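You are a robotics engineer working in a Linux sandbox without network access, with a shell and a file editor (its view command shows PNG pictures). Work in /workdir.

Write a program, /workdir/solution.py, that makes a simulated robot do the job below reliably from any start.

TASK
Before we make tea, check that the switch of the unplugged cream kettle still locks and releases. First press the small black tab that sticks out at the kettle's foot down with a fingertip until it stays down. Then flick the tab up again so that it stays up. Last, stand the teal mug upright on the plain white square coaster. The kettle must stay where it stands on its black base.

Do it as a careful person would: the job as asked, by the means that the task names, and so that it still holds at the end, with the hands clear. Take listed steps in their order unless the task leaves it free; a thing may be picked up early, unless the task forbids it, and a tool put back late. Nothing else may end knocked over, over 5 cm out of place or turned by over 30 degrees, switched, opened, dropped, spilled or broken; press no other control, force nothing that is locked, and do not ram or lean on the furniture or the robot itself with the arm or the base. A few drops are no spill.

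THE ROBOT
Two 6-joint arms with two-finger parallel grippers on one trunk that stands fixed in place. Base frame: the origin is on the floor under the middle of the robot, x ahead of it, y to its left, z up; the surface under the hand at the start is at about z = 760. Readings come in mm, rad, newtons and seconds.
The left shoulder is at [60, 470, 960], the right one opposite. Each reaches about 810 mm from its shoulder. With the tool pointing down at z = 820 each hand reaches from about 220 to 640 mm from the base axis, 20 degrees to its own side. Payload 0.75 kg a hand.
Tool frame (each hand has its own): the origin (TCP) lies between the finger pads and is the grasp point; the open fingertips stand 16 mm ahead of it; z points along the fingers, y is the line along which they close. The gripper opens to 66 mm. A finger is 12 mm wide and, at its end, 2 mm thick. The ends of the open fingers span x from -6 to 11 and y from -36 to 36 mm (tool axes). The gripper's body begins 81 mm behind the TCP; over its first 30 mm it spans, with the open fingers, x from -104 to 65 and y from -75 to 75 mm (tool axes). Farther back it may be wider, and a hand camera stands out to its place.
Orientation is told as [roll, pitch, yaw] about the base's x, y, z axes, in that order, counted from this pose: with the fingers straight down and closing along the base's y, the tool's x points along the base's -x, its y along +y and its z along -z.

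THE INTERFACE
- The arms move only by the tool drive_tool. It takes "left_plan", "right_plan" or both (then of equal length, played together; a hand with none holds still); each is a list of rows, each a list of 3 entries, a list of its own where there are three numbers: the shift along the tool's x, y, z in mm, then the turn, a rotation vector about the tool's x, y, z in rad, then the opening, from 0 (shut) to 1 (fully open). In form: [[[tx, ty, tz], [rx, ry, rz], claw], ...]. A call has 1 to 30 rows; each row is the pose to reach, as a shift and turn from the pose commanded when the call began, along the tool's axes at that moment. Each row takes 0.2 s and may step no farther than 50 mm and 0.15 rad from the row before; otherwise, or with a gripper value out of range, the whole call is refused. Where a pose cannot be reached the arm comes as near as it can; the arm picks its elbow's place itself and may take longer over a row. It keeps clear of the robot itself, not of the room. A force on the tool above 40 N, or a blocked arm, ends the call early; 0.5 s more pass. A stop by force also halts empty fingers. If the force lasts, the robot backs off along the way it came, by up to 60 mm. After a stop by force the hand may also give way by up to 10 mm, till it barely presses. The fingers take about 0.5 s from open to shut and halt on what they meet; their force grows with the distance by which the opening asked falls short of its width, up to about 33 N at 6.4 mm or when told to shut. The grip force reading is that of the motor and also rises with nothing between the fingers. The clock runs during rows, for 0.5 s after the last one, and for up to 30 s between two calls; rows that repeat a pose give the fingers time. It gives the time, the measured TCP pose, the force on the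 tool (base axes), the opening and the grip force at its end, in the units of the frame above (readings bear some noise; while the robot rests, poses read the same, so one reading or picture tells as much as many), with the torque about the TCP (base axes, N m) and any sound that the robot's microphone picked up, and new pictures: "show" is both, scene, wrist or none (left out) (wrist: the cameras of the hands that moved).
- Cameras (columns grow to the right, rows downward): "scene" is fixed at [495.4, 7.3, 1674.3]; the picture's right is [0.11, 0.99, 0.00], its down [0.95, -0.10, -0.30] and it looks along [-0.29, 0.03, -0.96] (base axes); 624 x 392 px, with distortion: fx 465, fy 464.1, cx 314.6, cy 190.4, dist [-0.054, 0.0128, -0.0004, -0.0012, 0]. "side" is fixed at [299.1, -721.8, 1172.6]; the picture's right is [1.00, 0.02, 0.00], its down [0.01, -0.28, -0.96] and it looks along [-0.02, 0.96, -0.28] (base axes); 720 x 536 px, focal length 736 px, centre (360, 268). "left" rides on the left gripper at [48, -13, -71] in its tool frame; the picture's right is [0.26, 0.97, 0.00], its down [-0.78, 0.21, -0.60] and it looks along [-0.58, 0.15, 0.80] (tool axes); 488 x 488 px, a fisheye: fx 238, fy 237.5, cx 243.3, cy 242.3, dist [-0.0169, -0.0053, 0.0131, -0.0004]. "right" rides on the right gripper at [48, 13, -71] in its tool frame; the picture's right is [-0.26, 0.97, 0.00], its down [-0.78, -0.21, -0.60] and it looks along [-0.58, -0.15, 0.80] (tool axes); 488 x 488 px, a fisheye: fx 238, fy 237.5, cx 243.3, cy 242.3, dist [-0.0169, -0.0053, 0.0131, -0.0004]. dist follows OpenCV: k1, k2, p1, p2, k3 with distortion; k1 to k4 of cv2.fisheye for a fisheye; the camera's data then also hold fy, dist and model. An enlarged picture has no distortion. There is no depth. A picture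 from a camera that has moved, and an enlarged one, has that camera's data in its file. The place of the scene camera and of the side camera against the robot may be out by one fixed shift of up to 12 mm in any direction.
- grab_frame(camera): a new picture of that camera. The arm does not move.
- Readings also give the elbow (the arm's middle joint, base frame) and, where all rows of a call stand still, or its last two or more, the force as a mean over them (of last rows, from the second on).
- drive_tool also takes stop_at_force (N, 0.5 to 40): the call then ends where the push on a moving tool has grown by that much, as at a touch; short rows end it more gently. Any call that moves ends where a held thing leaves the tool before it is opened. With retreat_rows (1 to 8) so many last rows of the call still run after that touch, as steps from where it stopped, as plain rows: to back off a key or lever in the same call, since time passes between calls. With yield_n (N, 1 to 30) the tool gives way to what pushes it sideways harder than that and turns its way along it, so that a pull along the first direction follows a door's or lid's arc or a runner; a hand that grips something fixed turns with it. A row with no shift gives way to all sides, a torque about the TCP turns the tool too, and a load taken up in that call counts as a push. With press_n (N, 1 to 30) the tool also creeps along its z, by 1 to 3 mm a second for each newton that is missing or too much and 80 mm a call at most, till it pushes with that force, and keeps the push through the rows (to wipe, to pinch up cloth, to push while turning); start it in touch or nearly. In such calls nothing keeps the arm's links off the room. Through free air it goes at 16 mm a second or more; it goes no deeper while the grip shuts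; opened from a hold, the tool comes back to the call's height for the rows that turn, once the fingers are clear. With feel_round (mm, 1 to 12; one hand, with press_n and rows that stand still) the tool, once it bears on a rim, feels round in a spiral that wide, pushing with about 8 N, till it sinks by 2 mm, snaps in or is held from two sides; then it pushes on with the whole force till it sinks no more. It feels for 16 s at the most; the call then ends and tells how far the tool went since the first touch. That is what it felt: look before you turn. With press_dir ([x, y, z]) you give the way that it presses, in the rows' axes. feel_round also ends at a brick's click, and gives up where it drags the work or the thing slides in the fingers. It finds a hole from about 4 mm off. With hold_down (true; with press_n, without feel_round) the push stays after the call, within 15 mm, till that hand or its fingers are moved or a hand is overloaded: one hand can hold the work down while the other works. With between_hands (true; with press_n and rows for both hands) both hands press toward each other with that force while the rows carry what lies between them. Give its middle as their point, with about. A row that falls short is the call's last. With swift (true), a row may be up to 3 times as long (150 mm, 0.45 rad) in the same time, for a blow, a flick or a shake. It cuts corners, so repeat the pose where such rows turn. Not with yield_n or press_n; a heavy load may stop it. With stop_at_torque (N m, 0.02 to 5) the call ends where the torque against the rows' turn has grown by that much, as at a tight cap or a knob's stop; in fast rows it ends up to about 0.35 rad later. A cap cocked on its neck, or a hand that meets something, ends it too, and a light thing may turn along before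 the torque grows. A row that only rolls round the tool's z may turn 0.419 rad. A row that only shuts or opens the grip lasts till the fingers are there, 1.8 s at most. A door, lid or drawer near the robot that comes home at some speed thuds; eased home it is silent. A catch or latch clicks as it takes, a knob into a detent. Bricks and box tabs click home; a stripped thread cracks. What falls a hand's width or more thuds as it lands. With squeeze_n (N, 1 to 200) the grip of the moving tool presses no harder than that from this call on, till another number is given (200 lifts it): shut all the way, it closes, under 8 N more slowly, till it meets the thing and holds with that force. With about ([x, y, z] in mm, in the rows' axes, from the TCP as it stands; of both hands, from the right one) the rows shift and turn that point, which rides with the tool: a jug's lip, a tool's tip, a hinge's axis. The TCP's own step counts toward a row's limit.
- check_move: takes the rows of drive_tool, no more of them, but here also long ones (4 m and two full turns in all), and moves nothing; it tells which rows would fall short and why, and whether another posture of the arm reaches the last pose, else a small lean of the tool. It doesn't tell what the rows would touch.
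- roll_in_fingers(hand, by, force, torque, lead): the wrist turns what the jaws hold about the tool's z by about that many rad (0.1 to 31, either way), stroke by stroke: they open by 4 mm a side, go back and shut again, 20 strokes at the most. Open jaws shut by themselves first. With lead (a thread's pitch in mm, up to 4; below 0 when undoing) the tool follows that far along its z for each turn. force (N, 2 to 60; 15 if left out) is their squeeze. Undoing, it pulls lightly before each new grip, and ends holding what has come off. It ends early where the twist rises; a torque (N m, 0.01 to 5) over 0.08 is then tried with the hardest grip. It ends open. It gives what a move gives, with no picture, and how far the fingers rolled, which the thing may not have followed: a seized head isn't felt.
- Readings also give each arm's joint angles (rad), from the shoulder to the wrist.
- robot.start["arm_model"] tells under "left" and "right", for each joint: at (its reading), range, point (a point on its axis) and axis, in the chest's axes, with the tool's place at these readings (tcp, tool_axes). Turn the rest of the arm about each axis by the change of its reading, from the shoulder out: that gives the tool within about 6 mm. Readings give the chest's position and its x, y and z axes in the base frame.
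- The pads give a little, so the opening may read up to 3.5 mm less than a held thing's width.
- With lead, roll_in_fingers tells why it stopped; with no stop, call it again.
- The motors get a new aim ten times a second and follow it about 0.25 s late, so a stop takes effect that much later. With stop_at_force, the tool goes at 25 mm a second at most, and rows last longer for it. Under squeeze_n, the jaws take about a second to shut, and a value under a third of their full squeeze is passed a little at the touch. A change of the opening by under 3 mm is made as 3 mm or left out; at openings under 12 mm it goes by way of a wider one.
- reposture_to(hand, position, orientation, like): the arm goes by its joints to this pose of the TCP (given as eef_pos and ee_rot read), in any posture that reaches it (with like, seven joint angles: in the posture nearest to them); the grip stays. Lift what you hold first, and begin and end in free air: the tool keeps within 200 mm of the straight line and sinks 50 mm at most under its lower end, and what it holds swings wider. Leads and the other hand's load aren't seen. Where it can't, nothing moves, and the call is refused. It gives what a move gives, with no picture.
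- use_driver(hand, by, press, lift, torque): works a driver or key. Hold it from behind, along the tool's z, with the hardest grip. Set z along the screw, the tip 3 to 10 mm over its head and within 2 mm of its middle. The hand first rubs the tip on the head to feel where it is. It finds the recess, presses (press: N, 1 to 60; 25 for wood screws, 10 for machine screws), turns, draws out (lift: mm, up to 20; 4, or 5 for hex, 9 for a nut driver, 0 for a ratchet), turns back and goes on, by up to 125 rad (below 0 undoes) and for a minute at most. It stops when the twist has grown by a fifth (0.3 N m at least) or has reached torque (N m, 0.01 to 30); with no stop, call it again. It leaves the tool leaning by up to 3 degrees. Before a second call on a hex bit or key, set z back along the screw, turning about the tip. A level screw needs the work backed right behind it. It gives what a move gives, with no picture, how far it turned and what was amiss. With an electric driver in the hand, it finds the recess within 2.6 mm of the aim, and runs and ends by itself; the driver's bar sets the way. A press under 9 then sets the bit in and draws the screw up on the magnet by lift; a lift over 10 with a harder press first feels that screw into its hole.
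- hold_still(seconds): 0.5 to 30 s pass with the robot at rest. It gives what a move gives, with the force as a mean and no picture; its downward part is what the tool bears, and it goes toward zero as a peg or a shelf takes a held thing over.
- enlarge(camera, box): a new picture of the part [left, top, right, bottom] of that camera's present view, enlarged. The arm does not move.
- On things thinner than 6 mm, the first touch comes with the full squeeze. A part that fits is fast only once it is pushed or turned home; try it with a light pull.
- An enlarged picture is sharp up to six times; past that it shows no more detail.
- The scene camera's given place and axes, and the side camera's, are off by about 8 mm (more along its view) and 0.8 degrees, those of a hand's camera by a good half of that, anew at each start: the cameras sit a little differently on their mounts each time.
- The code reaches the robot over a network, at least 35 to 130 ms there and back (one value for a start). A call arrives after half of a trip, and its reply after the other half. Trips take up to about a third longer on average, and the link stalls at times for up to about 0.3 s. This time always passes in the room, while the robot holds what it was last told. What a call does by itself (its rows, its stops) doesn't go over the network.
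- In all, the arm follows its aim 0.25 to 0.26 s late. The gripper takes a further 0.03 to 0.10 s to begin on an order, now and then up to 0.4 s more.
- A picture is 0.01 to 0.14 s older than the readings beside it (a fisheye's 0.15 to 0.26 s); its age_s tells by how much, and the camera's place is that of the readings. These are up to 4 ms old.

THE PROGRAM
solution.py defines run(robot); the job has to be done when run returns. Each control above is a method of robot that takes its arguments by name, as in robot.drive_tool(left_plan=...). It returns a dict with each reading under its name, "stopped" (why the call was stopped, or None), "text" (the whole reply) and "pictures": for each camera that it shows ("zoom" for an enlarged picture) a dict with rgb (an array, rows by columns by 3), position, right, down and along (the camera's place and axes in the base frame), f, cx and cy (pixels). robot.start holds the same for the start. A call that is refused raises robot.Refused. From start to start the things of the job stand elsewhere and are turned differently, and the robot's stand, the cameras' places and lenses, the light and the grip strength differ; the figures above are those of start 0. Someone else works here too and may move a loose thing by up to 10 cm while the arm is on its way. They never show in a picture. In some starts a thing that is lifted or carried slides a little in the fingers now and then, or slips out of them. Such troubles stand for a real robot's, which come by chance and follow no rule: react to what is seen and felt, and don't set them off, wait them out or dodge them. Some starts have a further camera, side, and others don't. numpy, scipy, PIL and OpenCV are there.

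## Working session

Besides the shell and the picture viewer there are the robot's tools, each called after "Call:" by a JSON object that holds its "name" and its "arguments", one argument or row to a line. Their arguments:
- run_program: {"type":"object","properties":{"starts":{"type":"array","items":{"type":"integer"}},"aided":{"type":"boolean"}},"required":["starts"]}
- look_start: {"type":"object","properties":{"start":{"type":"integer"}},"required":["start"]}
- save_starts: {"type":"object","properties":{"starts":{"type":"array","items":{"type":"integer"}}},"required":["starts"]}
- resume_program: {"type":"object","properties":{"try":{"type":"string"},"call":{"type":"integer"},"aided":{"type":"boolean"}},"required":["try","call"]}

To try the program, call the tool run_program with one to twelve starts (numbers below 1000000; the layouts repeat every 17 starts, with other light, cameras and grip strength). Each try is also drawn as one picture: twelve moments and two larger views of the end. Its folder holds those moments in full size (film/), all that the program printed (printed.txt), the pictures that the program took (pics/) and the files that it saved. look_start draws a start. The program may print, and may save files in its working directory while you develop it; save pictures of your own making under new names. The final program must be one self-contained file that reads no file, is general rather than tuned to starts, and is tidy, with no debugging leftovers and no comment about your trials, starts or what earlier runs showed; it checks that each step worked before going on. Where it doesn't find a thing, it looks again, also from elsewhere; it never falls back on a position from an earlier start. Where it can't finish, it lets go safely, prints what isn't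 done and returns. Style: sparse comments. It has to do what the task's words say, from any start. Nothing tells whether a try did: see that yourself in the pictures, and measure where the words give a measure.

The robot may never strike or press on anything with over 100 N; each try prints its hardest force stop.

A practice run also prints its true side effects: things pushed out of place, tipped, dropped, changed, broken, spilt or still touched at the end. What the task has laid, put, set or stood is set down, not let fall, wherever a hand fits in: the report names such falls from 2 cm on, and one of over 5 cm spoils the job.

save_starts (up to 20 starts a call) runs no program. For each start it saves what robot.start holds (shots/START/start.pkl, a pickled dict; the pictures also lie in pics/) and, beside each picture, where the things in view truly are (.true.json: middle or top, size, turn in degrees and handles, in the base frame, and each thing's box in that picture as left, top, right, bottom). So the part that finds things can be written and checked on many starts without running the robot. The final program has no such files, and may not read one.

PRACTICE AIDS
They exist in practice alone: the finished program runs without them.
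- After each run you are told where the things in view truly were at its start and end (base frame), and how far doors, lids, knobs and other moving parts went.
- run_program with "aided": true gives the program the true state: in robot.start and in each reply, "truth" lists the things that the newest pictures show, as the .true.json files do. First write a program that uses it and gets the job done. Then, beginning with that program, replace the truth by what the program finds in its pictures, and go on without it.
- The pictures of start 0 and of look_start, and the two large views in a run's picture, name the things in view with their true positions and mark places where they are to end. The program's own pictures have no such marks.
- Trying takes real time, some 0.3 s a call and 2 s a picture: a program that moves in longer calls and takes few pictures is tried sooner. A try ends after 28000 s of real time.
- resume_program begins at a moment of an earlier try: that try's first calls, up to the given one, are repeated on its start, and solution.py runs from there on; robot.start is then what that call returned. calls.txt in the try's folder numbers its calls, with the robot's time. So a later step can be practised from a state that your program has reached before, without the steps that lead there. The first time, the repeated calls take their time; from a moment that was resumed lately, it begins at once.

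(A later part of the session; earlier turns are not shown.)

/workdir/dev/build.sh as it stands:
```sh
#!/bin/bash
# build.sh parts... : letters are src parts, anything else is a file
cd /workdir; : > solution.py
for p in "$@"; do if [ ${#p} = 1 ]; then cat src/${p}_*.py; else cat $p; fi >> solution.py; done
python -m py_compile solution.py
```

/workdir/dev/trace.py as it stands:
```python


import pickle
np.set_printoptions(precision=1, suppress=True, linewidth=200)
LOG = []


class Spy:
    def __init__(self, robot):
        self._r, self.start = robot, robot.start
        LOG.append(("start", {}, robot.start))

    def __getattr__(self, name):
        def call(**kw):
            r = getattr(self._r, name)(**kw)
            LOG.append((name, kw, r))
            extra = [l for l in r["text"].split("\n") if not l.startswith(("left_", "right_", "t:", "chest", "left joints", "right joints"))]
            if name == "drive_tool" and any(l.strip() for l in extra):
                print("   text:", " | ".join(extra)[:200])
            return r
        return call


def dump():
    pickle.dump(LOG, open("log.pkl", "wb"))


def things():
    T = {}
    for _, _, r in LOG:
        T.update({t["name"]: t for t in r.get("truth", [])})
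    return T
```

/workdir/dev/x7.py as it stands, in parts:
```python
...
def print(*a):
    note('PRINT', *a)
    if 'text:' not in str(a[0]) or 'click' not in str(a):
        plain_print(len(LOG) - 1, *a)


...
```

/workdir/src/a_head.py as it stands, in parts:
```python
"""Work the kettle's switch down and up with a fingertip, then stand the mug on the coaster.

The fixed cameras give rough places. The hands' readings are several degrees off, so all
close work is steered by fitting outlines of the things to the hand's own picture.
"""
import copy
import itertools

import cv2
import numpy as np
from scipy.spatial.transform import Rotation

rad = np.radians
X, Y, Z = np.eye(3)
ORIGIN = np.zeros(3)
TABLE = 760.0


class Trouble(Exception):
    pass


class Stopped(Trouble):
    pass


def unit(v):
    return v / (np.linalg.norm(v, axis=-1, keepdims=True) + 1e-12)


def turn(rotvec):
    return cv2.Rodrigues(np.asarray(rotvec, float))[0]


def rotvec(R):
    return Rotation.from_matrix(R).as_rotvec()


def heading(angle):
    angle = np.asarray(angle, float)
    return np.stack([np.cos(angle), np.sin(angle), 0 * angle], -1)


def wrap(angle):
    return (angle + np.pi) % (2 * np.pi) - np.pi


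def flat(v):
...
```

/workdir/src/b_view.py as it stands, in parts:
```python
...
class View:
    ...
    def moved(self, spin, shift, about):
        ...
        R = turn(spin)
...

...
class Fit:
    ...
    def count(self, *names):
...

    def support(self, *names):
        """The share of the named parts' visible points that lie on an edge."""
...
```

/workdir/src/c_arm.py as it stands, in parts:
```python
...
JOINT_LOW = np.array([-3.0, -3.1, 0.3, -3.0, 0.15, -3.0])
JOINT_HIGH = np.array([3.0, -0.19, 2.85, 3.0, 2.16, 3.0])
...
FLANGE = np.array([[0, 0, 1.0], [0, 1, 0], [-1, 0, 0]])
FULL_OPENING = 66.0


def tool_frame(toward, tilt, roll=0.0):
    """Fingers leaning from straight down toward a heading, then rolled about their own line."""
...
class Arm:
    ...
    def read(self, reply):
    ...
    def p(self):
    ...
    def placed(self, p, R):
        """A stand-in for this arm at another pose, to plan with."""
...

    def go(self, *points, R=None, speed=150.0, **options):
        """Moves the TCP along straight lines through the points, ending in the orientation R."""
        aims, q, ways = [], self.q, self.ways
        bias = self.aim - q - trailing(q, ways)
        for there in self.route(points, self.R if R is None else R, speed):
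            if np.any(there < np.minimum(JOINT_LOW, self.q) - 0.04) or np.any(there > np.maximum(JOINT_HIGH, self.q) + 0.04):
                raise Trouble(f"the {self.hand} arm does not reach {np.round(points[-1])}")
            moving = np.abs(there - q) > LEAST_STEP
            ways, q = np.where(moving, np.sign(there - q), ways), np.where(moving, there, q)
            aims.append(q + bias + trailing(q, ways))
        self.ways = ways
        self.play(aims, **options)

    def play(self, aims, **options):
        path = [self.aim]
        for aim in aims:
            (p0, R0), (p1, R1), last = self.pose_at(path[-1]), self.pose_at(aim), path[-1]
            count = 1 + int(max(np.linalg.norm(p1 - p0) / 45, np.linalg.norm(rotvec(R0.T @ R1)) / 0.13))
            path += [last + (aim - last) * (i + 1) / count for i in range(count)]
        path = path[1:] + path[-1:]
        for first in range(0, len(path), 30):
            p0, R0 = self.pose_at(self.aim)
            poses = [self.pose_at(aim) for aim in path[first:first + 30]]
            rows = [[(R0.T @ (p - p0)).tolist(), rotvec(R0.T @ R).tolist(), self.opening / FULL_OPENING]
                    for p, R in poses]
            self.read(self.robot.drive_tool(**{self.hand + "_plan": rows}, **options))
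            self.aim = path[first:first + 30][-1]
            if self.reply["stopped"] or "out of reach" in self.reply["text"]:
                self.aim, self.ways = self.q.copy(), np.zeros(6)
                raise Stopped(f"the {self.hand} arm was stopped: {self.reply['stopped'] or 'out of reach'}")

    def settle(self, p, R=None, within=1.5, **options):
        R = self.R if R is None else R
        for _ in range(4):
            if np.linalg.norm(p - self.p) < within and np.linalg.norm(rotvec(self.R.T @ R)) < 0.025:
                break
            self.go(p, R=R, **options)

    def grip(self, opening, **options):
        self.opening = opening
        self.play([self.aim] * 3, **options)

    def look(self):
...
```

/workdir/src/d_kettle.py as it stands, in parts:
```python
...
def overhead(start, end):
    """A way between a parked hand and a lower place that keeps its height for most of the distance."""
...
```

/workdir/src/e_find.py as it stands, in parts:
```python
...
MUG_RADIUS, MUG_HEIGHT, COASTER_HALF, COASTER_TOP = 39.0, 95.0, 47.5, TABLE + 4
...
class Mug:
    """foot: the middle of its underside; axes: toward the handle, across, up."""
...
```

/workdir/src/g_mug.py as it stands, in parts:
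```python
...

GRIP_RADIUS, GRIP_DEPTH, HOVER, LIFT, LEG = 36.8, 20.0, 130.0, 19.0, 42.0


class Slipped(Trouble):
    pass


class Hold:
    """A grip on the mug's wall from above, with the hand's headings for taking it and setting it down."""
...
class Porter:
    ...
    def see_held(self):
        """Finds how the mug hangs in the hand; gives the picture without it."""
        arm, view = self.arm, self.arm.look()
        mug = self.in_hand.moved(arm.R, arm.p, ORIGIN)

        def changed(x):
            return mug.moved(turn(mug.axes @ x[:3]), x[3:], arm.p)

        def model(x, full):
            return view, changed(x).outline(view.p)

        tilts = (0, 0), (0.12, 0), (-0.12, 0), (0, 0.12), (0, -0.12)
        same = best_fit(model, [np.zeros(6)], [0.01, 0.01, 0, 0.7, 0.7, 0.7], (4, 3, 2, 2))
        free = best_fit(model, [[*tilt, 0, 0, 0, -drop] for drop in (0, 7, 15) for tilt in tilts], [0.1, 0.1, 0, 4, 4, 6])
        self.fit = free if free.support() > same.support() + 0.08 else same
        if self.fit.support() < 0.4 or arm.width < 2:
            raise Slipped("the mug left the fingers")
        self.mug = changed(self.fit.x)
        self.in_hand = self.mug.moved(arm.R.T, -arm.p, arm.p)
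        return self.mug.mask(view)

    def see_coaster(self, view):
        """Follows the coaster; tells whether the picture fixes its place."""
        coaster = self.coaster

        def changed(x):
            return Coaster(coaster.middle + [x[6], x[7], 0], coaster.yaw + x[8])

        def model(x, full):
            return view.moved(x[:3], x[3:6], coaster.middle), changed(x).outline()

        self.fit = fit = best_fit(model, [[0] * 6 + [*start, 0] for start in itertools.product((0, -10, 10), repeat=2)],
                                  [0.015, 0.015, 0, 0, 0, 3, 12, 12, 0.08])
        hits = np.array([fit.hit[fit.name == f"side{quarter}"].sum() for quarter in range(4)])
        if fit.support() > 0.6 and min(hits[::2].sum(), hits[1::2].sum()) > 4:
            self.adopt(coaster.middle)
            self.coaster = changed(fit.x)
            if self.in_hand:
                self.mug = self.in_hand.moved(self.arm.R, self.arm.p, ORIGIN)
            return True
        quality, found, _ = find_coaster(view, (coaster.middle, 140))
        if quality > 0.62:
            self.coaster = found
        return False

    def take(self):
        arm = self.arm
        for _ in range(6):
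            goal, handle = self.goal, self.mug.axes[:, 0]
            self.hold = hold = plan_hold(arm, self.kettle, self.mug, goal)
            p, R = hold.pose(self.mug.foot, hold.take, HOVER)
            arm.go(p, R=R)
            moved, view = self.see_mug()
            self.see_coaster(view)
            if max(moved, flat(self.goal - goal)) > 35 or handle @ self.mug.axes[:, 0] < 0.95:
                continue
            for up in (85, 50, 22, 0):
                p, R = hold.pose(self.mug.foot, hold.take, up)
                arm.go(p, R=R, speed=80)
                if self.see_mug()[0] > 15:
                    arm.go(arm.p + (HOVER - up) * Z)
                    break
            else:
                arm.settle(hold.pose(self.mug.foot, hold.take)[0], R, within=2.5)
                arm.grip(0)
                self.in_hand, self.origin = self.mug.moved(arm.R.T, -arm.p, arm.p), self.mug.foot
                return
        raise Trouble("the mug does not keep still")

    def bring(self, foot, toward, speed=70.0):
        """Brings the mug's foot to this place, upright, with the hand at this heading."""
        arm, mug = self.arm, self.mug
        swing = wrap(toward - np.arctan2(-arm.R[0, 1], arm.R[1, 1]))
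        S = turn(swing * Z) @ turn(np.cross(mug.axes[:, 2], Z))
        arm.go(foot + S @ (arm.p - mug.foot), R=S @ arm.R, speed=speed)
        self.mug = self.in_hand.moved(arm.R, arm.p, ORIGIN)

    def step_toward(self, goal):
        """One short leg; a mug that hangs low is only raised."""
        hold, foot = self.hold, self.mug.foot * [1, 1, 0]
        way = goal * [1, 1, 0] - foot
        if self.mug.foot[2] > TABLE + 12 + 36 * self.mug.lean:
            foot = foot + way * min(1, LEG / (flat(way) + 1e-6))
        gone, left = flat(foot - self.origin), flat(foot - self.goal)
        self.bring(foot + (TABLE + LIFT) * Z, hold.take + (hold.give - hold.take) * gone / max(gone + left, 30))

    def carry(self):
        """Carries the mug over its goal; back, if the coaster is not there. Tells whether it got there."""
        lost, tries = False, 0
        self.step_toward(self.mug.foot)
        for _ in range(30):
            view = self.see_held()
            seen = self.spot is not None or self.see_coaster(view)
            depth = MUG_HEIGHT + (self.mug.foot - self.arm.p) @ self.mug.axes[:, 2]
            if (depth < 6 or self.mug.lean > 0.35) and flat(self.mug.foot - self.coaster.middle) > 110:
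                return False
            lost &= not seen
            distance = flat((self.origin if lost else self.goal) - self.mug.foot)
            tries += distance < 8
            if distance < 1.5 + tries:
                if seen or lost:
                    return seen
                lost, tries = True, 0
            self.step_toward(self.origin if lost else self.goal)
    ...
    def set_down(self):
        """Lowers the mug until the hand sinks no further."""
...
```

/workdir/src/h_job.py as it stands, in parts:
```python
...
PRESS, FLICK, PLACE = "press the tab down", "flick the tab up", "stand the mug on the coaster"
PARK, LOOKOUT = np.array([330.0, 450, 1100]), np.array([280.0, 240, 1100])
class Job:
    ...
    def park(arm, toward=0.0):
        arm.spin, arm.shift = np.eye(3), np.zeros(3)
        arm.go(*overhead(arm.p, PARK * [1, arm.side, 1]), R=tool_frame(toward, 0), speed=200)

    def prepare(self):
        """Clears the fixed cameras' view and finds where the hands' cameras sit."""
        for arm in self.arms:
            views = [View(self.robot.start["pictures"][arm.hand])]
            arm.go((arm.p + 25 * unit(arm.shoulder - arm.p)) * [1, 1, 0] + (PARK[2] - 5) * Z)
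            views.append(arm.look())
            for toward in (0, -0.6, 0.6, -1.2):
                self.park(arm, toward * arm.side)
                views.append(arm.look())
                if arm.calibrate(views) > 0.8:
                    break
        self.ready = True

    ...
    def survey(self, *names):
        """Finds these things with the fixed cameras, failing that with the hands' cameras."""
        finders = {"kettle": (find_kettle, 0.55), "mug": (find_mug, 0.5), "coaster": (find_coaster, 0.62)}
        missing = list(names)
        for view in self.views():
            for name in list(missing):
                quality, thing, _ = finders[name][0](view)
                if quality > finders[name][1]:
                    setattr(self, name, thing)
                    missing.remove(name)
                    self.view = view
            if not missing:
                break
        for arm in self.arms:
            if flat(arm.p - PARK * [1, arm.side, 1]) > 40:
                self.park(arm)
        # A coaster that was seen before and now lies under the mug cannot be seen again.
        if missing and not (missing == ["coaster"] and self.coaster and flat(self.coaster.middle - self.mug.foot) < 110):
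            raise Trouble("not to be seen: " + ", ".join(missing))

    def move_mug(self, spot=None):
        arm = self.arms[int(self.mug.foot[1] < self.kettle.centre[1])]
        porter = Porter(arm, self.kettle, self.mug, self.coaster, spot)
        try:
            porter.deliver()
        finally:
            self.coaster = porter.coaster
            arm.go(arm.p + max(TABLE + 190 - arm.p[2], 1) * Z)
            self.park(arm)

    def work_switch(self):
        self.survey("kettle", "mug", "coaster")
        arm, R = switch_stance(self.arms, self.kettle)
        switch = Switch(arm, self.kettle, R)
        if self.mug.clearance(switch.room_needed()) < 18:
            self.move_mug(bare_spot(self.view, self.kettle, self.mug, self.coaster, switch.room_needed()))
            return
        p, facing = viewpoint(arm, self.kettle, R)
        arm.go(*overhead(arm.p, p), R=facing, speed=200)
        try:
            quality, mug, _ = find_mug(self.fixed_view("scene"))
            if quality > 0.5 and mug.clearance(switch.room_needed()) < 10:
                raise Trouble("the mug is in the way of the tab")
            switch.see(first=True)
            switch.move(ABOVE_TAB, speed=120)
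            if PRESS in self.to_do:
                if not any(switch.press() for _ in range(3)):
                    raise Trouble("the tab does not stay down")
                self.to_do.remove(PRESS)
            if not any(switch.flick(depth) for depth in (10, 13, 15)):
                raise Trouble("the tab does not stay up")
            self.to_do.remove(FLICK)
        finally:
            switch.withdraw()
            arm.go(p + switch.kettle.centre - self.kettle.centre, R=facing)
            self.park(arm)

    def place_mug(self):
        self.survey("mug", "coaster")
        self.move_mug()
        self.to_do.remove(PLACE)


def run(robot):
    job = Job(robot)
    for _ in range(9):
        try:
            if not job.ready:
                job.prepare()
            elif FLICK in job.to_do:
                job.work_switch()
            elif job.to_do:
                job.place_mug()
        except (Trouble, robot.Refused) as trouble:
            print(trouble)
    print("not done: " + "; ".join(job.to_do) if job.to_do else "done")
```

```bash
cd /workdir && python - <<'EOF'
import re
def sub(path, old, new):
    s = open(path).read()
    assert s.count(old) == 1, (path, old, s.count(old))
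    open(path, 'w').write(s.replace(old, new))

sub('src/c_arm.py', '''    def go(self, *points, R=None, speed=150.0, **options):
''', '''    def allows(self, q):
        return np.all(q > np.minimum(JOINT_LOW, self.q) - 0.04) and np.all(q < np.maximum(JOINT_HIGH, self.q) + 0.04)

    def go(self, *points, R=None, speed=150.0):
''')
sub('src/c_arm.py', '''            if np.any(there < np.minimum(JOINT_LOW, self.q) - 0.04) or np.any(there > np.maximum(JOINT_HIGH, self.q) + 0.04):
''', '''            if not self.allows(there):
''')
sub('src/c_arm.py', '''        self.play(aims, **options)

    def play(self, aims, **options):
''', '''        self.play(aims)

    def play(self, aims):
''')
sub('src/c_arm.py', '''{self.hand + "_plan": rows}, **options))''', '''{self.hand + "_plan": rows}))''')
sub('src/c_arm.py', '''raise Stopped(f"the''', '''raise Trouble(f"the''')
sub('src/a_head.py', '''class Stopped(Trouble):
    pass


''', '')
sub('src/c_arm.py', '''    def settle(self, p, R=None, within=1.5, **options):
        R = self.R if R is None else R
        for _ in range(4):
            if np.linalg.norm(p - self.p) < within and np.linalg.norm(rotvec(self.R.T @ R)) < 0.025:
                break
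            self.go(p, R=R, **options)

    def grip(self, opening, **options):
        self.opening = opening
        self.play([self.aim] * 3, **options)
''', '''    def rise(self, z, speed=150.0):
        """Goes up to this height, drawn in toward the shoulder as far as the reach demands."""
        if self.p[2] < z:
            above, inward = self.p * [1, 1, 0] + z * Z, unit((self.shoulder - self.p) * [1, 1, 0])
            places = [above + pull * inward for pull in range(0, 151, 15)]
            self.go(next((p for p in places if self.allows(self.placed(p, self.R).q)), above), speed=speed)

    def settle(self, p, R, within):
        for _ in range(4):
            if np.linalg.norm(p - self.p) < within and np.linalg.norm(rotvec(self.R.T @ R)) < 0.025:
                break
            self.go(p, R=R)

    def grip(self, opening):
        self.opening = opening
        self.play([self.aim] * 3)
''')

sub('src/g_mug.py', '''class Slipped(Trouble):
    pass


''', '')
sub('src/g_mug.py', '''        if self.fit.support() < 0.4 or arm.width < 2:
            raise Slipped("the mug left the fingers")
''', '''        if self.fit.support() < 0.3 or arm.width < HELD_WIDTH:
            raise Trouble("the mug does not hang in the fingers")
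''')
sub('src/g_mug.py', '''GRIP_RADIUS, GRIP_DEPTH, HOVER, LIFT, LEG = 36.8, 20.0, 130.0, 19.0, 42.0
''', '''GRIP_RADIUS, GRIP_DEPTH, HELD_WIDTH = 36.8, 20.0, 1.5
HOVER, LIFT, LEG = 130.0, 19.0, 42.0
''')
sub('src/g_mug.py', '''                    arm.go(arm.p + (HOVER - up) * Z)
''', '''                    arm.rise(arm.p[2] + HOVER - up)
''')
sub('src/g_mug.py', '''        self.mug = self.in_hand.moved(arm.R, arm.p, ORIGIN)

    def let_go(self):
        arm, mug = self.arm, self.mug
        self.in_hand = None
        arm.grip(FULL_OPENING)
        arm.go(arm.p + 75 * Z, speed=80)
        level = COASTER_TOP if flat(mug.foot - self.coaster.middle) < 60 else TABLE
        self.mug = Mug(mug.foot * [1, 1, 0] + level * Z, turn(np.arctan2(mug.axes[1, 0], mug.axes[0, 0]) * Z))

    def deliver(self):
        for _ in range(6):
            self.take()
            try:
                self.carry()
                self.set_down()
            except Slipped as trouble:
                print(trouble)
            except Trouble as trouble:
                print(trouble)
                if self.arm.width > 2:
                    self.set_down()
            finally:
                self.let_go()
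''', '''        self.mug = self.in_hand.moved(arm.R, arm.p, ORIGIN)

    def let_go(self):
        """Sets down what the fingers hold and leaves upward; empty fingers open only above the rim."""
        arm = self.arm
        arm.grip(0)
        if arm.width > HELD_WIDTH:
            try:
                self.set_down()
            finally:
                arm.grip(FULL_OPENING)
        arm.rise(arm.p[2] + 75, speed=80)
        if not arm.opening:
            arm.grip(FULL_OPENING)
        foot, handle = self.mug.foot, self.mug.axes[:, 0]
        level = COASTER_TOP if flat(foot - self.coaster.middle) < 60 else TABLE
        self.mug, self.in_hand = Mug(foot * [1, 1, 0] + level * Z, turn(np.arctan2(handle[1], handle[0]) * Z)), None

    def deliver(self):
        for _ in range(6):
            self.take()
            try:
                self.carry()
            except Trouble as trouble:
                print(trouble)
            finally:
                self.let_go()
''')

sub('src/h_job.py', '''        arm.spin, arm.shift = np.eye(3), np.zeros(3)
        arm.go(*overhead(arm.p, PARK * [1, arm.side, 1]), R=tool_frame(toward, 0), speed=200)
''', '''        arm.rise(TABLE + 175)
        arm.spin, arm.shift = np.eye(3), np.zeros(3)
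        arm.go(*overhead(arm.p, PARK * [1, arm.side, 1]), R=tool_frame(toward, 0), speed=200)

    def clear_hands(self):
        for arm in self.arms:
            if np.linalg.norm(arm.p - PARK * [1, arm.side, 1]) > 40:
                self.park(arm)
            if not arm.opening:
                arm.grip(FULL_OPENING)
''')
sub('src/h_job.py', '''        for arm in self.arms:
            if flat(arm.p - PARK * [1, arm.side, 1]) > 40:
                self.park(arm)
        # A coaster''', '''        self.clear_hands()
        # A coaster''')
sub('src/h_job.py', '''        missing = list(names)
''', '''        missing = list(names)
        self.clear_hands()
''')
sub('src/h_job.py', '''            self.coaster = porter.coaster
            arm.go(arm.p + max(TABLE + 190 - arm.p[2], 1) * Z)
            self.park(arm)
''', '''            self.coaster = porter.coaster
''')
sub('src/h_job.py', '''            arm.go(p + switch.kettle.centre - self.kettle.centre, R=facing)
            self.park(arm)
''', '''            arm.go(p + switch.kettle.centre - self.kettle.centre, R=facing)
''')
sub('src/h_job.py', '''def run(robot):
    job = Job(robot)
    for _ in range(9):
        try:
            if not job.ready:
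                job.prepare()
            elif FLICK in job.to_do:
                job.work_switch()
            elif job.to_do:
                job.place_mug()
        except (Trouble, robot.Refused) as trouble:
            print(trouble)
    print("not done: " + "; ".join(job.to_do) if job.to_do else "done")
''', '''    def attempt(self, step):
        try:
            step()
        except (Trouble, self.robot.Refused) as trouble:
            print(trouble)


def run(robot):
    job = Job(robot)
    for _ in range(10):
        if job.to_do:
            job.attempt(job.prepare if not job.ready else job.work_switch if FLICK in job.to_do else job.place_mug)
    for _ in range(2):
        job.attempt(job.clear_hands)
    print("not done: " + "; ".join(job.to_do) if job.to_do else "done")
''')
s=open('src/h_job.py').read().replace('self.to_do.remove(PLACE)\n\n\n    def attempt','self.to_do.remove(PLACE)\n\n    def attempt'); open('src/h_job.py','w').write(s)
EOF
cat src/h_job.py | sed -n 1,60p; ls runs | tail -30; cat runs/012*start109/notes.txt | tail -60
```

```text
# ---------------------------------------------------------------- the job

PRESS, FLICK, PLACE = "press the tab down", "flick the tab up", "stand the mug on the coaster"
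PARK, LOOKOUT = np.array([330.0, 450, 1100]), np.array([280.0, 240, 1100])


class Job:
    def __init__(self, robot):
        self.robot = robot
        self.arms = Arm(robot, "left"), Arm(robot, "right")
        self.kettle = self.mug = self.coaster = self.view = None
        self.ready, self.to_do = False, [PRESS, FLICK, PLACE]

    @staticmethod
    def park(arm, toward=0.0):
        arm.rise(TABLE + 175)
        arm.spin, arm.shift = np.eye(3), np.zeros(3)
        arm.go(*overhead(arm.p, PARK * [1, arm.side, 1]), R=tool_frame(toward, 0), speed=200)

    def clear_hands(self):
        for arm in self.arms:
            if np.linalg.norm(arm.p - PARK * [1, arm.side, 1]) > 40:
                self.park(arm)
            if not arm.opening:
                arm.grip(FULL_OPENING)

    def prepare(self):
        """Clears the fixed cameras' view and finds where the hands' cameras sit."""
        for arm in self.arms:
            views = [View(self.robot.start["pictures"][arm.hand])]
            arm.go((arm.p + 25 * unit(arm.shoulder - arm.p)) * [1, 1, 0] + (PARK[2] - 5) * Z)
            views.append(arm.look())
            for toward in (0, -0.6, 0.6, -1.2):
                self.park(arm, toward * arm.side)
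                views.append(arm.look())
                if arm.calibrate(views) > 0.8:
                    break
        self.ready = True

    def fixed_view(self, camera):
        return View(self.robot.grab_frame(camera=camera)["pictures"][camera])

    def views(self):
        for camera in ("scene", "side", "scene"):
            if camera in self.robot.start["pictures"]:
                yield self.fixed_view(camera)
        for arm in self.arms[::-1]:
            for place, toward in ((PARK, -1.1), (LOOKOUT, -0.8), (LOOKOUT, 0)):
                arm.go(place * [1, arm.side, 1], R=tool_frame(toward * arm.side, 0))
                yield arm.look()
            self.park(arm)

    def survey(self, *names):
        """Finds these things with the fixed cameras, failing that with the hands' cameras."""
        finders = {"kettle": (find_kettle, 0.55), "mug": (find_mug, 0.5), "coaster": (find_coaster, 0.62)}
        missing = list(names)
        self.clear_hands()
        for view in self.views():
            for name in list(missing):
                quality, thing, _ = finders[name][0](view)
007_start0
007_start2
007_start5
008_start0
008_start13
009_start0
010_start13
010_start2
010_start6
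010_start7
011_start18
011_start20
011_start22
011_start25
011_start26
011_start27
011_start28
011_start31
012_start101
012_start102
012_start103
012_start104
012_start105
012_start106
012_start107
012_start108
012_start109
012_start110
012_start114
012_start115
27 tip [43.6  1.  19.9] tilt 15.1 sup 0.78 0.92 n19 
29 tip [ 54.1 -28.4  14.7] tilt 14.5 sup 0.80 0.84 n23 
31 tip [ 54.4 -26.3 -12.7] tilt 13.8 sup 0.72 0.95 n20 
33 tip [ 53.6 -25.8 -27.4] tilt 13.6 sup 0.75 0.92 n18 
35 tip [ 46.3  -5.7 -27.1] tilt 14.2 sup 0.72 0.81 n16 
37 tip [ 44.5  -4.9 -24. ] tilt 14.5 sup 0.74 0.76 n13 
39 tip [ 43.4  -4.4 -20.9] tilt 13.9 sup 0.75 0.82 n12 
41 tip [ 43.3  -6.2 -19.8] tilt 14.3 sup 0.71 0.96 n12 
43 tip [ 44.6  -6.1 -18. ] tilt 12.1 sup 0.72 0.82 n12 
45 tip [ 45.6  -5.5 -15.3] tilt 8.6 sup 0.69 0.79 n11 
46 PRINT    text: heard: click
47 tip [ 45.   -3.8 -11.3] tilt 0.3 sup 0.71 0.91 n10 
49 tip [ 54.3 -28.7 -12.4] tilt -0.1 sup 0.71 0.92 n15 
51 tip [ 54.4 -29.6  24.8] tilt 0.1 sup 0.82 0.93 n21 
56 survey [390.7 217.7   0. ] 295.0 [ 369.7 -161.3  760. ] [452.2  35.6 764. ]
58 mug sup 0.99 n123 foot [ 379.5 -165.1  760. ] lean 0.0 C [452.2  35.6] w 66.0 depth -116 
58 coas sup 1.00 n80 foot [ 379.5 -165.1  760. ] lean 0.0 C [462.   30.9] w 66.0 depth -114 True
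60 mug sup 0.98 n122 foot [ 381.2 -165.4  760. ] lean 0.0 C [462.   30.9] w 66.0 depth -67 
62 mug sup 0.93 n115 foot [ 384.5 -110.5  760. ] lean 0.0 C [462.   30.9] w 66.0 depth -31 
65 mug sup 0.98 n123 foot [ 387.7 -113.2  760. ] lean 0.0 C [462.   30.9] w 66.0 depth -114 
65 coas sup 1.00 n80 foot [ 387.7 -113.2  760. ] lean 0.0 C [464.9  29.9] w 66.0 depth -113 True
67 mug sup 0.92 n122 foot [ 387.7 -113.1  760. ] lean 0.0 C [464.9  29.9] w 66.0 depth -70 
69 mug sup 0.88 n114 foot [ 385.7 -111.9  760. ] lean 0.0 C [464.9  29.9] w 66.0 depth -31 
71 mug sup 0.93 n106 foot [ 384.5 -110.9  760. ] lean 0.0 C [464.9  29.9] w 66.0 depth -3 
73 mug sup 0.94 n91 foot [ 383.4 -110.4  760. ] lean 0.0 C [464.9  29.9] w 66.0 depth 19 
74 hold [25.  62.9 66.2] -1 spot None
76 held sup 0.87 n66 foot [ 377.2 -113.4  771.6] lean 1.6 C [464.9  29.9] w 6.2 depth 20 
76 coas sup 0.00 n0 foot [ 377.2 -113.4  771.6] lean 1.6 C [464.9  29.9] w 6.2 depth 20 False
78 held sup 0.89 n66 foot [ 377.8 -113.4  779.1] lean 0.2 C [464.9  29.9] w 6.2 depth 20 
78 coas sup 0.00 n0 foot [ 377.8 -113.4  779.1] lean 0.2 C [464.9  29.9] w 6.2 depth 20 False
80 held sup 0.94 n67 foot [399.5 -76.3 780.9] lean 1.0 C [464.9  29.9] w 6.2 depth 20 
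80 coas sup 0.67 n4 foot [399.5 -76.3 780.9] lean 1.0 C [464.9  29.9] w 6.2 depth 20 False
82 held sup 1.00 n67 foot [421.1 -41.3 777.3] lean 0.6 C [464.9  29.9] w 6.2 depth 20 
82 coas sup 1.00 n14 foot [421.1 -41.3 777.3] lean 0.6 C [464.9  29.9] w 6.2 depth 20 False
84 held sup 0.96 n68 foot [443.5  -6.4 778.3] lean 0.3 C [464.9  29.9] w 6.2 depth 19 
84 coas sup 1.00 n17 foot [443.5  -6.4 778.2] lean 0.3 C [466.8  31.6] w 6.2 depth 19 True
86 held sup 0.71 n68 foot [465.9  29.7 778. ] lean 0.2 C [466.8  31.6] w 6.2 depth 19 
86 coas sup 0.96 n47 foot [466.   29.7 780.1] lean 0.3 C [468.8  30.8] w 6.2 depth 19 True
88 held sup 0.71 n68 foot [468.4  31.8 778.6] lean 0.2 C [468.8  30.8] w 6.2 depth 19 
88 coas sup 0.96 n47 foot [468.4  31.8 778.2] lean 0.2 C [469.6  31.4] w 6.2 depth 19 True
90 set down [470.2  33.1 766.9]
93 mug sup 0.69 n122 foot [471.6  32.6 764. ] lean 0.0 C [469.6  31.4] w 65.5 depth -49 
93 coas sup 1.00 n48 foot [471.6  32.6 764. ] lean 0.0 C [470.1  30. ] w 65.5 depth -51 True
93 PRINT the right arm does not reach [439.  48. 950.]
110 survey [390.7 217.7   0. ] 295.0 [476.2  42.8 760. ] [470.1  30.  764. ]
112 mug sup 0.69 n111 foot [464.8  36.9 760. ] lean 0.0 C [470.1  30. ] w 65.5 depth -115 
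112 coas sup 1.00 n16 foot [464.8  36.9 760. ] lean 0.0 C [470.1  30. ] w 65.5 depth -115 False
114 mug sup 0.68 n123 foot [462.6  37.7 760. ] lean 0.0 C [470.1  30. ] w 65.5 depth -67 
116 mug sup 0.69 n117 foot [461.9  38.5 760. ] lean 0.0 C [470.1  30. ] w 65.5 depth -32 
118 mug sup 0.72 n105 foot [460.8  39.3 760. ] lean 0.0 C [470.1  30. ] w 65.5 depth -3 
120 mug sup 0.62 n84 foot [459.1  40.  760. ] lean 0.0 C [470.1  30. ] w 65.5 depth 17 
121 hold [35.  80.9 80.6] -1 spot None
123 held sup 0.61 n56 foot [454.9  33.7 769.2] lean 2.5 C [470.1  30. ] w 8.2 depth 20 
123 coas sup 1.00 n47 foot [454.9  33.7 774.3] lean 2.6 C [458.3  37.2] w 8.2 depth 20 True
125 held sup 0.64 n56 foot [459.6  38.2 783.6] lean 0.8 C [458.3  37.2] w 8.2 depth 20 
125 coas sup 1.00 n48 foot [459.6  38.3 784.6] lean 0.7 C [458.4  37. ] w 8.2 depth 20 True
128 set down [461.1  39.7 766.9]
131 mug sup 0.66 n121 foot [461.6  31.7 764. ] lean 0.0 C [458.4  37. ] w 66.0 depth -54 
131 coas sup 1.00 n42 foot [461.6  31.7 764. ] lean 0.0 C [461.5  35.9] w 66.0 depth -55 True
133 PRINT done
```

```bash
cd /workdir && python - <<'EOF'
def sub(path, old, new):
    s = open(path).read()
    assert s.count(old) == 1, (path, old, s.count(old))
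    open(path, 'w').write(s.replace(old, new))

sub('src/c_arm.py', '''        self.play(aims)

    def play(self, aims):
''', '''        if not self.play(aims):
            raise Trouble(f"the {self.hand} arm was stopped: {self.reply['stopped'] or 'out of reach'}")

    def play(self, aims):
        """Sends these joint aims as rows; tells whether they ran to their end."""
''')
sub('src/c_arm.py', '''                raise Trouble(f"the {self.hand} arm was stopped: {self.reply['stopped'] or 'out of reach'}")

    def rise''', '''                return False
        return True

    def rise''')
sub('src/c_arm.py', '''        self.opening = opening
        self.play([self.aim] * 3)
''', '''        self.opening = opening
        for _ in range(3):
            if self.play([self.aim] * 3):
                break

    def holds(self):
        self.grip(0)
        return self.width > HELD_WIDTH
''')
sub('src/c_arm.py', 'FULL_OPENING = 66.0\n', 'FULL_OPENING, HELD_WIDTH = 66.0, 1.5\n')
sub('src/g_mug.py', '''GRIP_RADIUS, GRIP_DEPTH, HELD_WIDTH = 36.8, 20.0, 1.5
HOVER, LIFT, LEG = 130.0, 19.0, 42.0
''', '''GRIP_RADIUS, GRIP_DEPTH, HOVER, LIFT, LEG = 36.8, 20.0, 130.0, 19.0, 42.0
''')
sub('src/g_mug.py', '''        arm.grip(0)
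        if arm.width > HELD_WIDTH:
            try:
                self.set_down()
            finally:
                arm.grip(FULL_OPENING)
''', '''        try:
            if arm.holds():
                self.set_down()
        finally:
            if arm.holds():
                arm.grip(FULL_OPENING)
''')
EOF
dev/build.sh a b c d e f g h dev/trace.py dev/x7.py && echo ok
```

```text
ok
```

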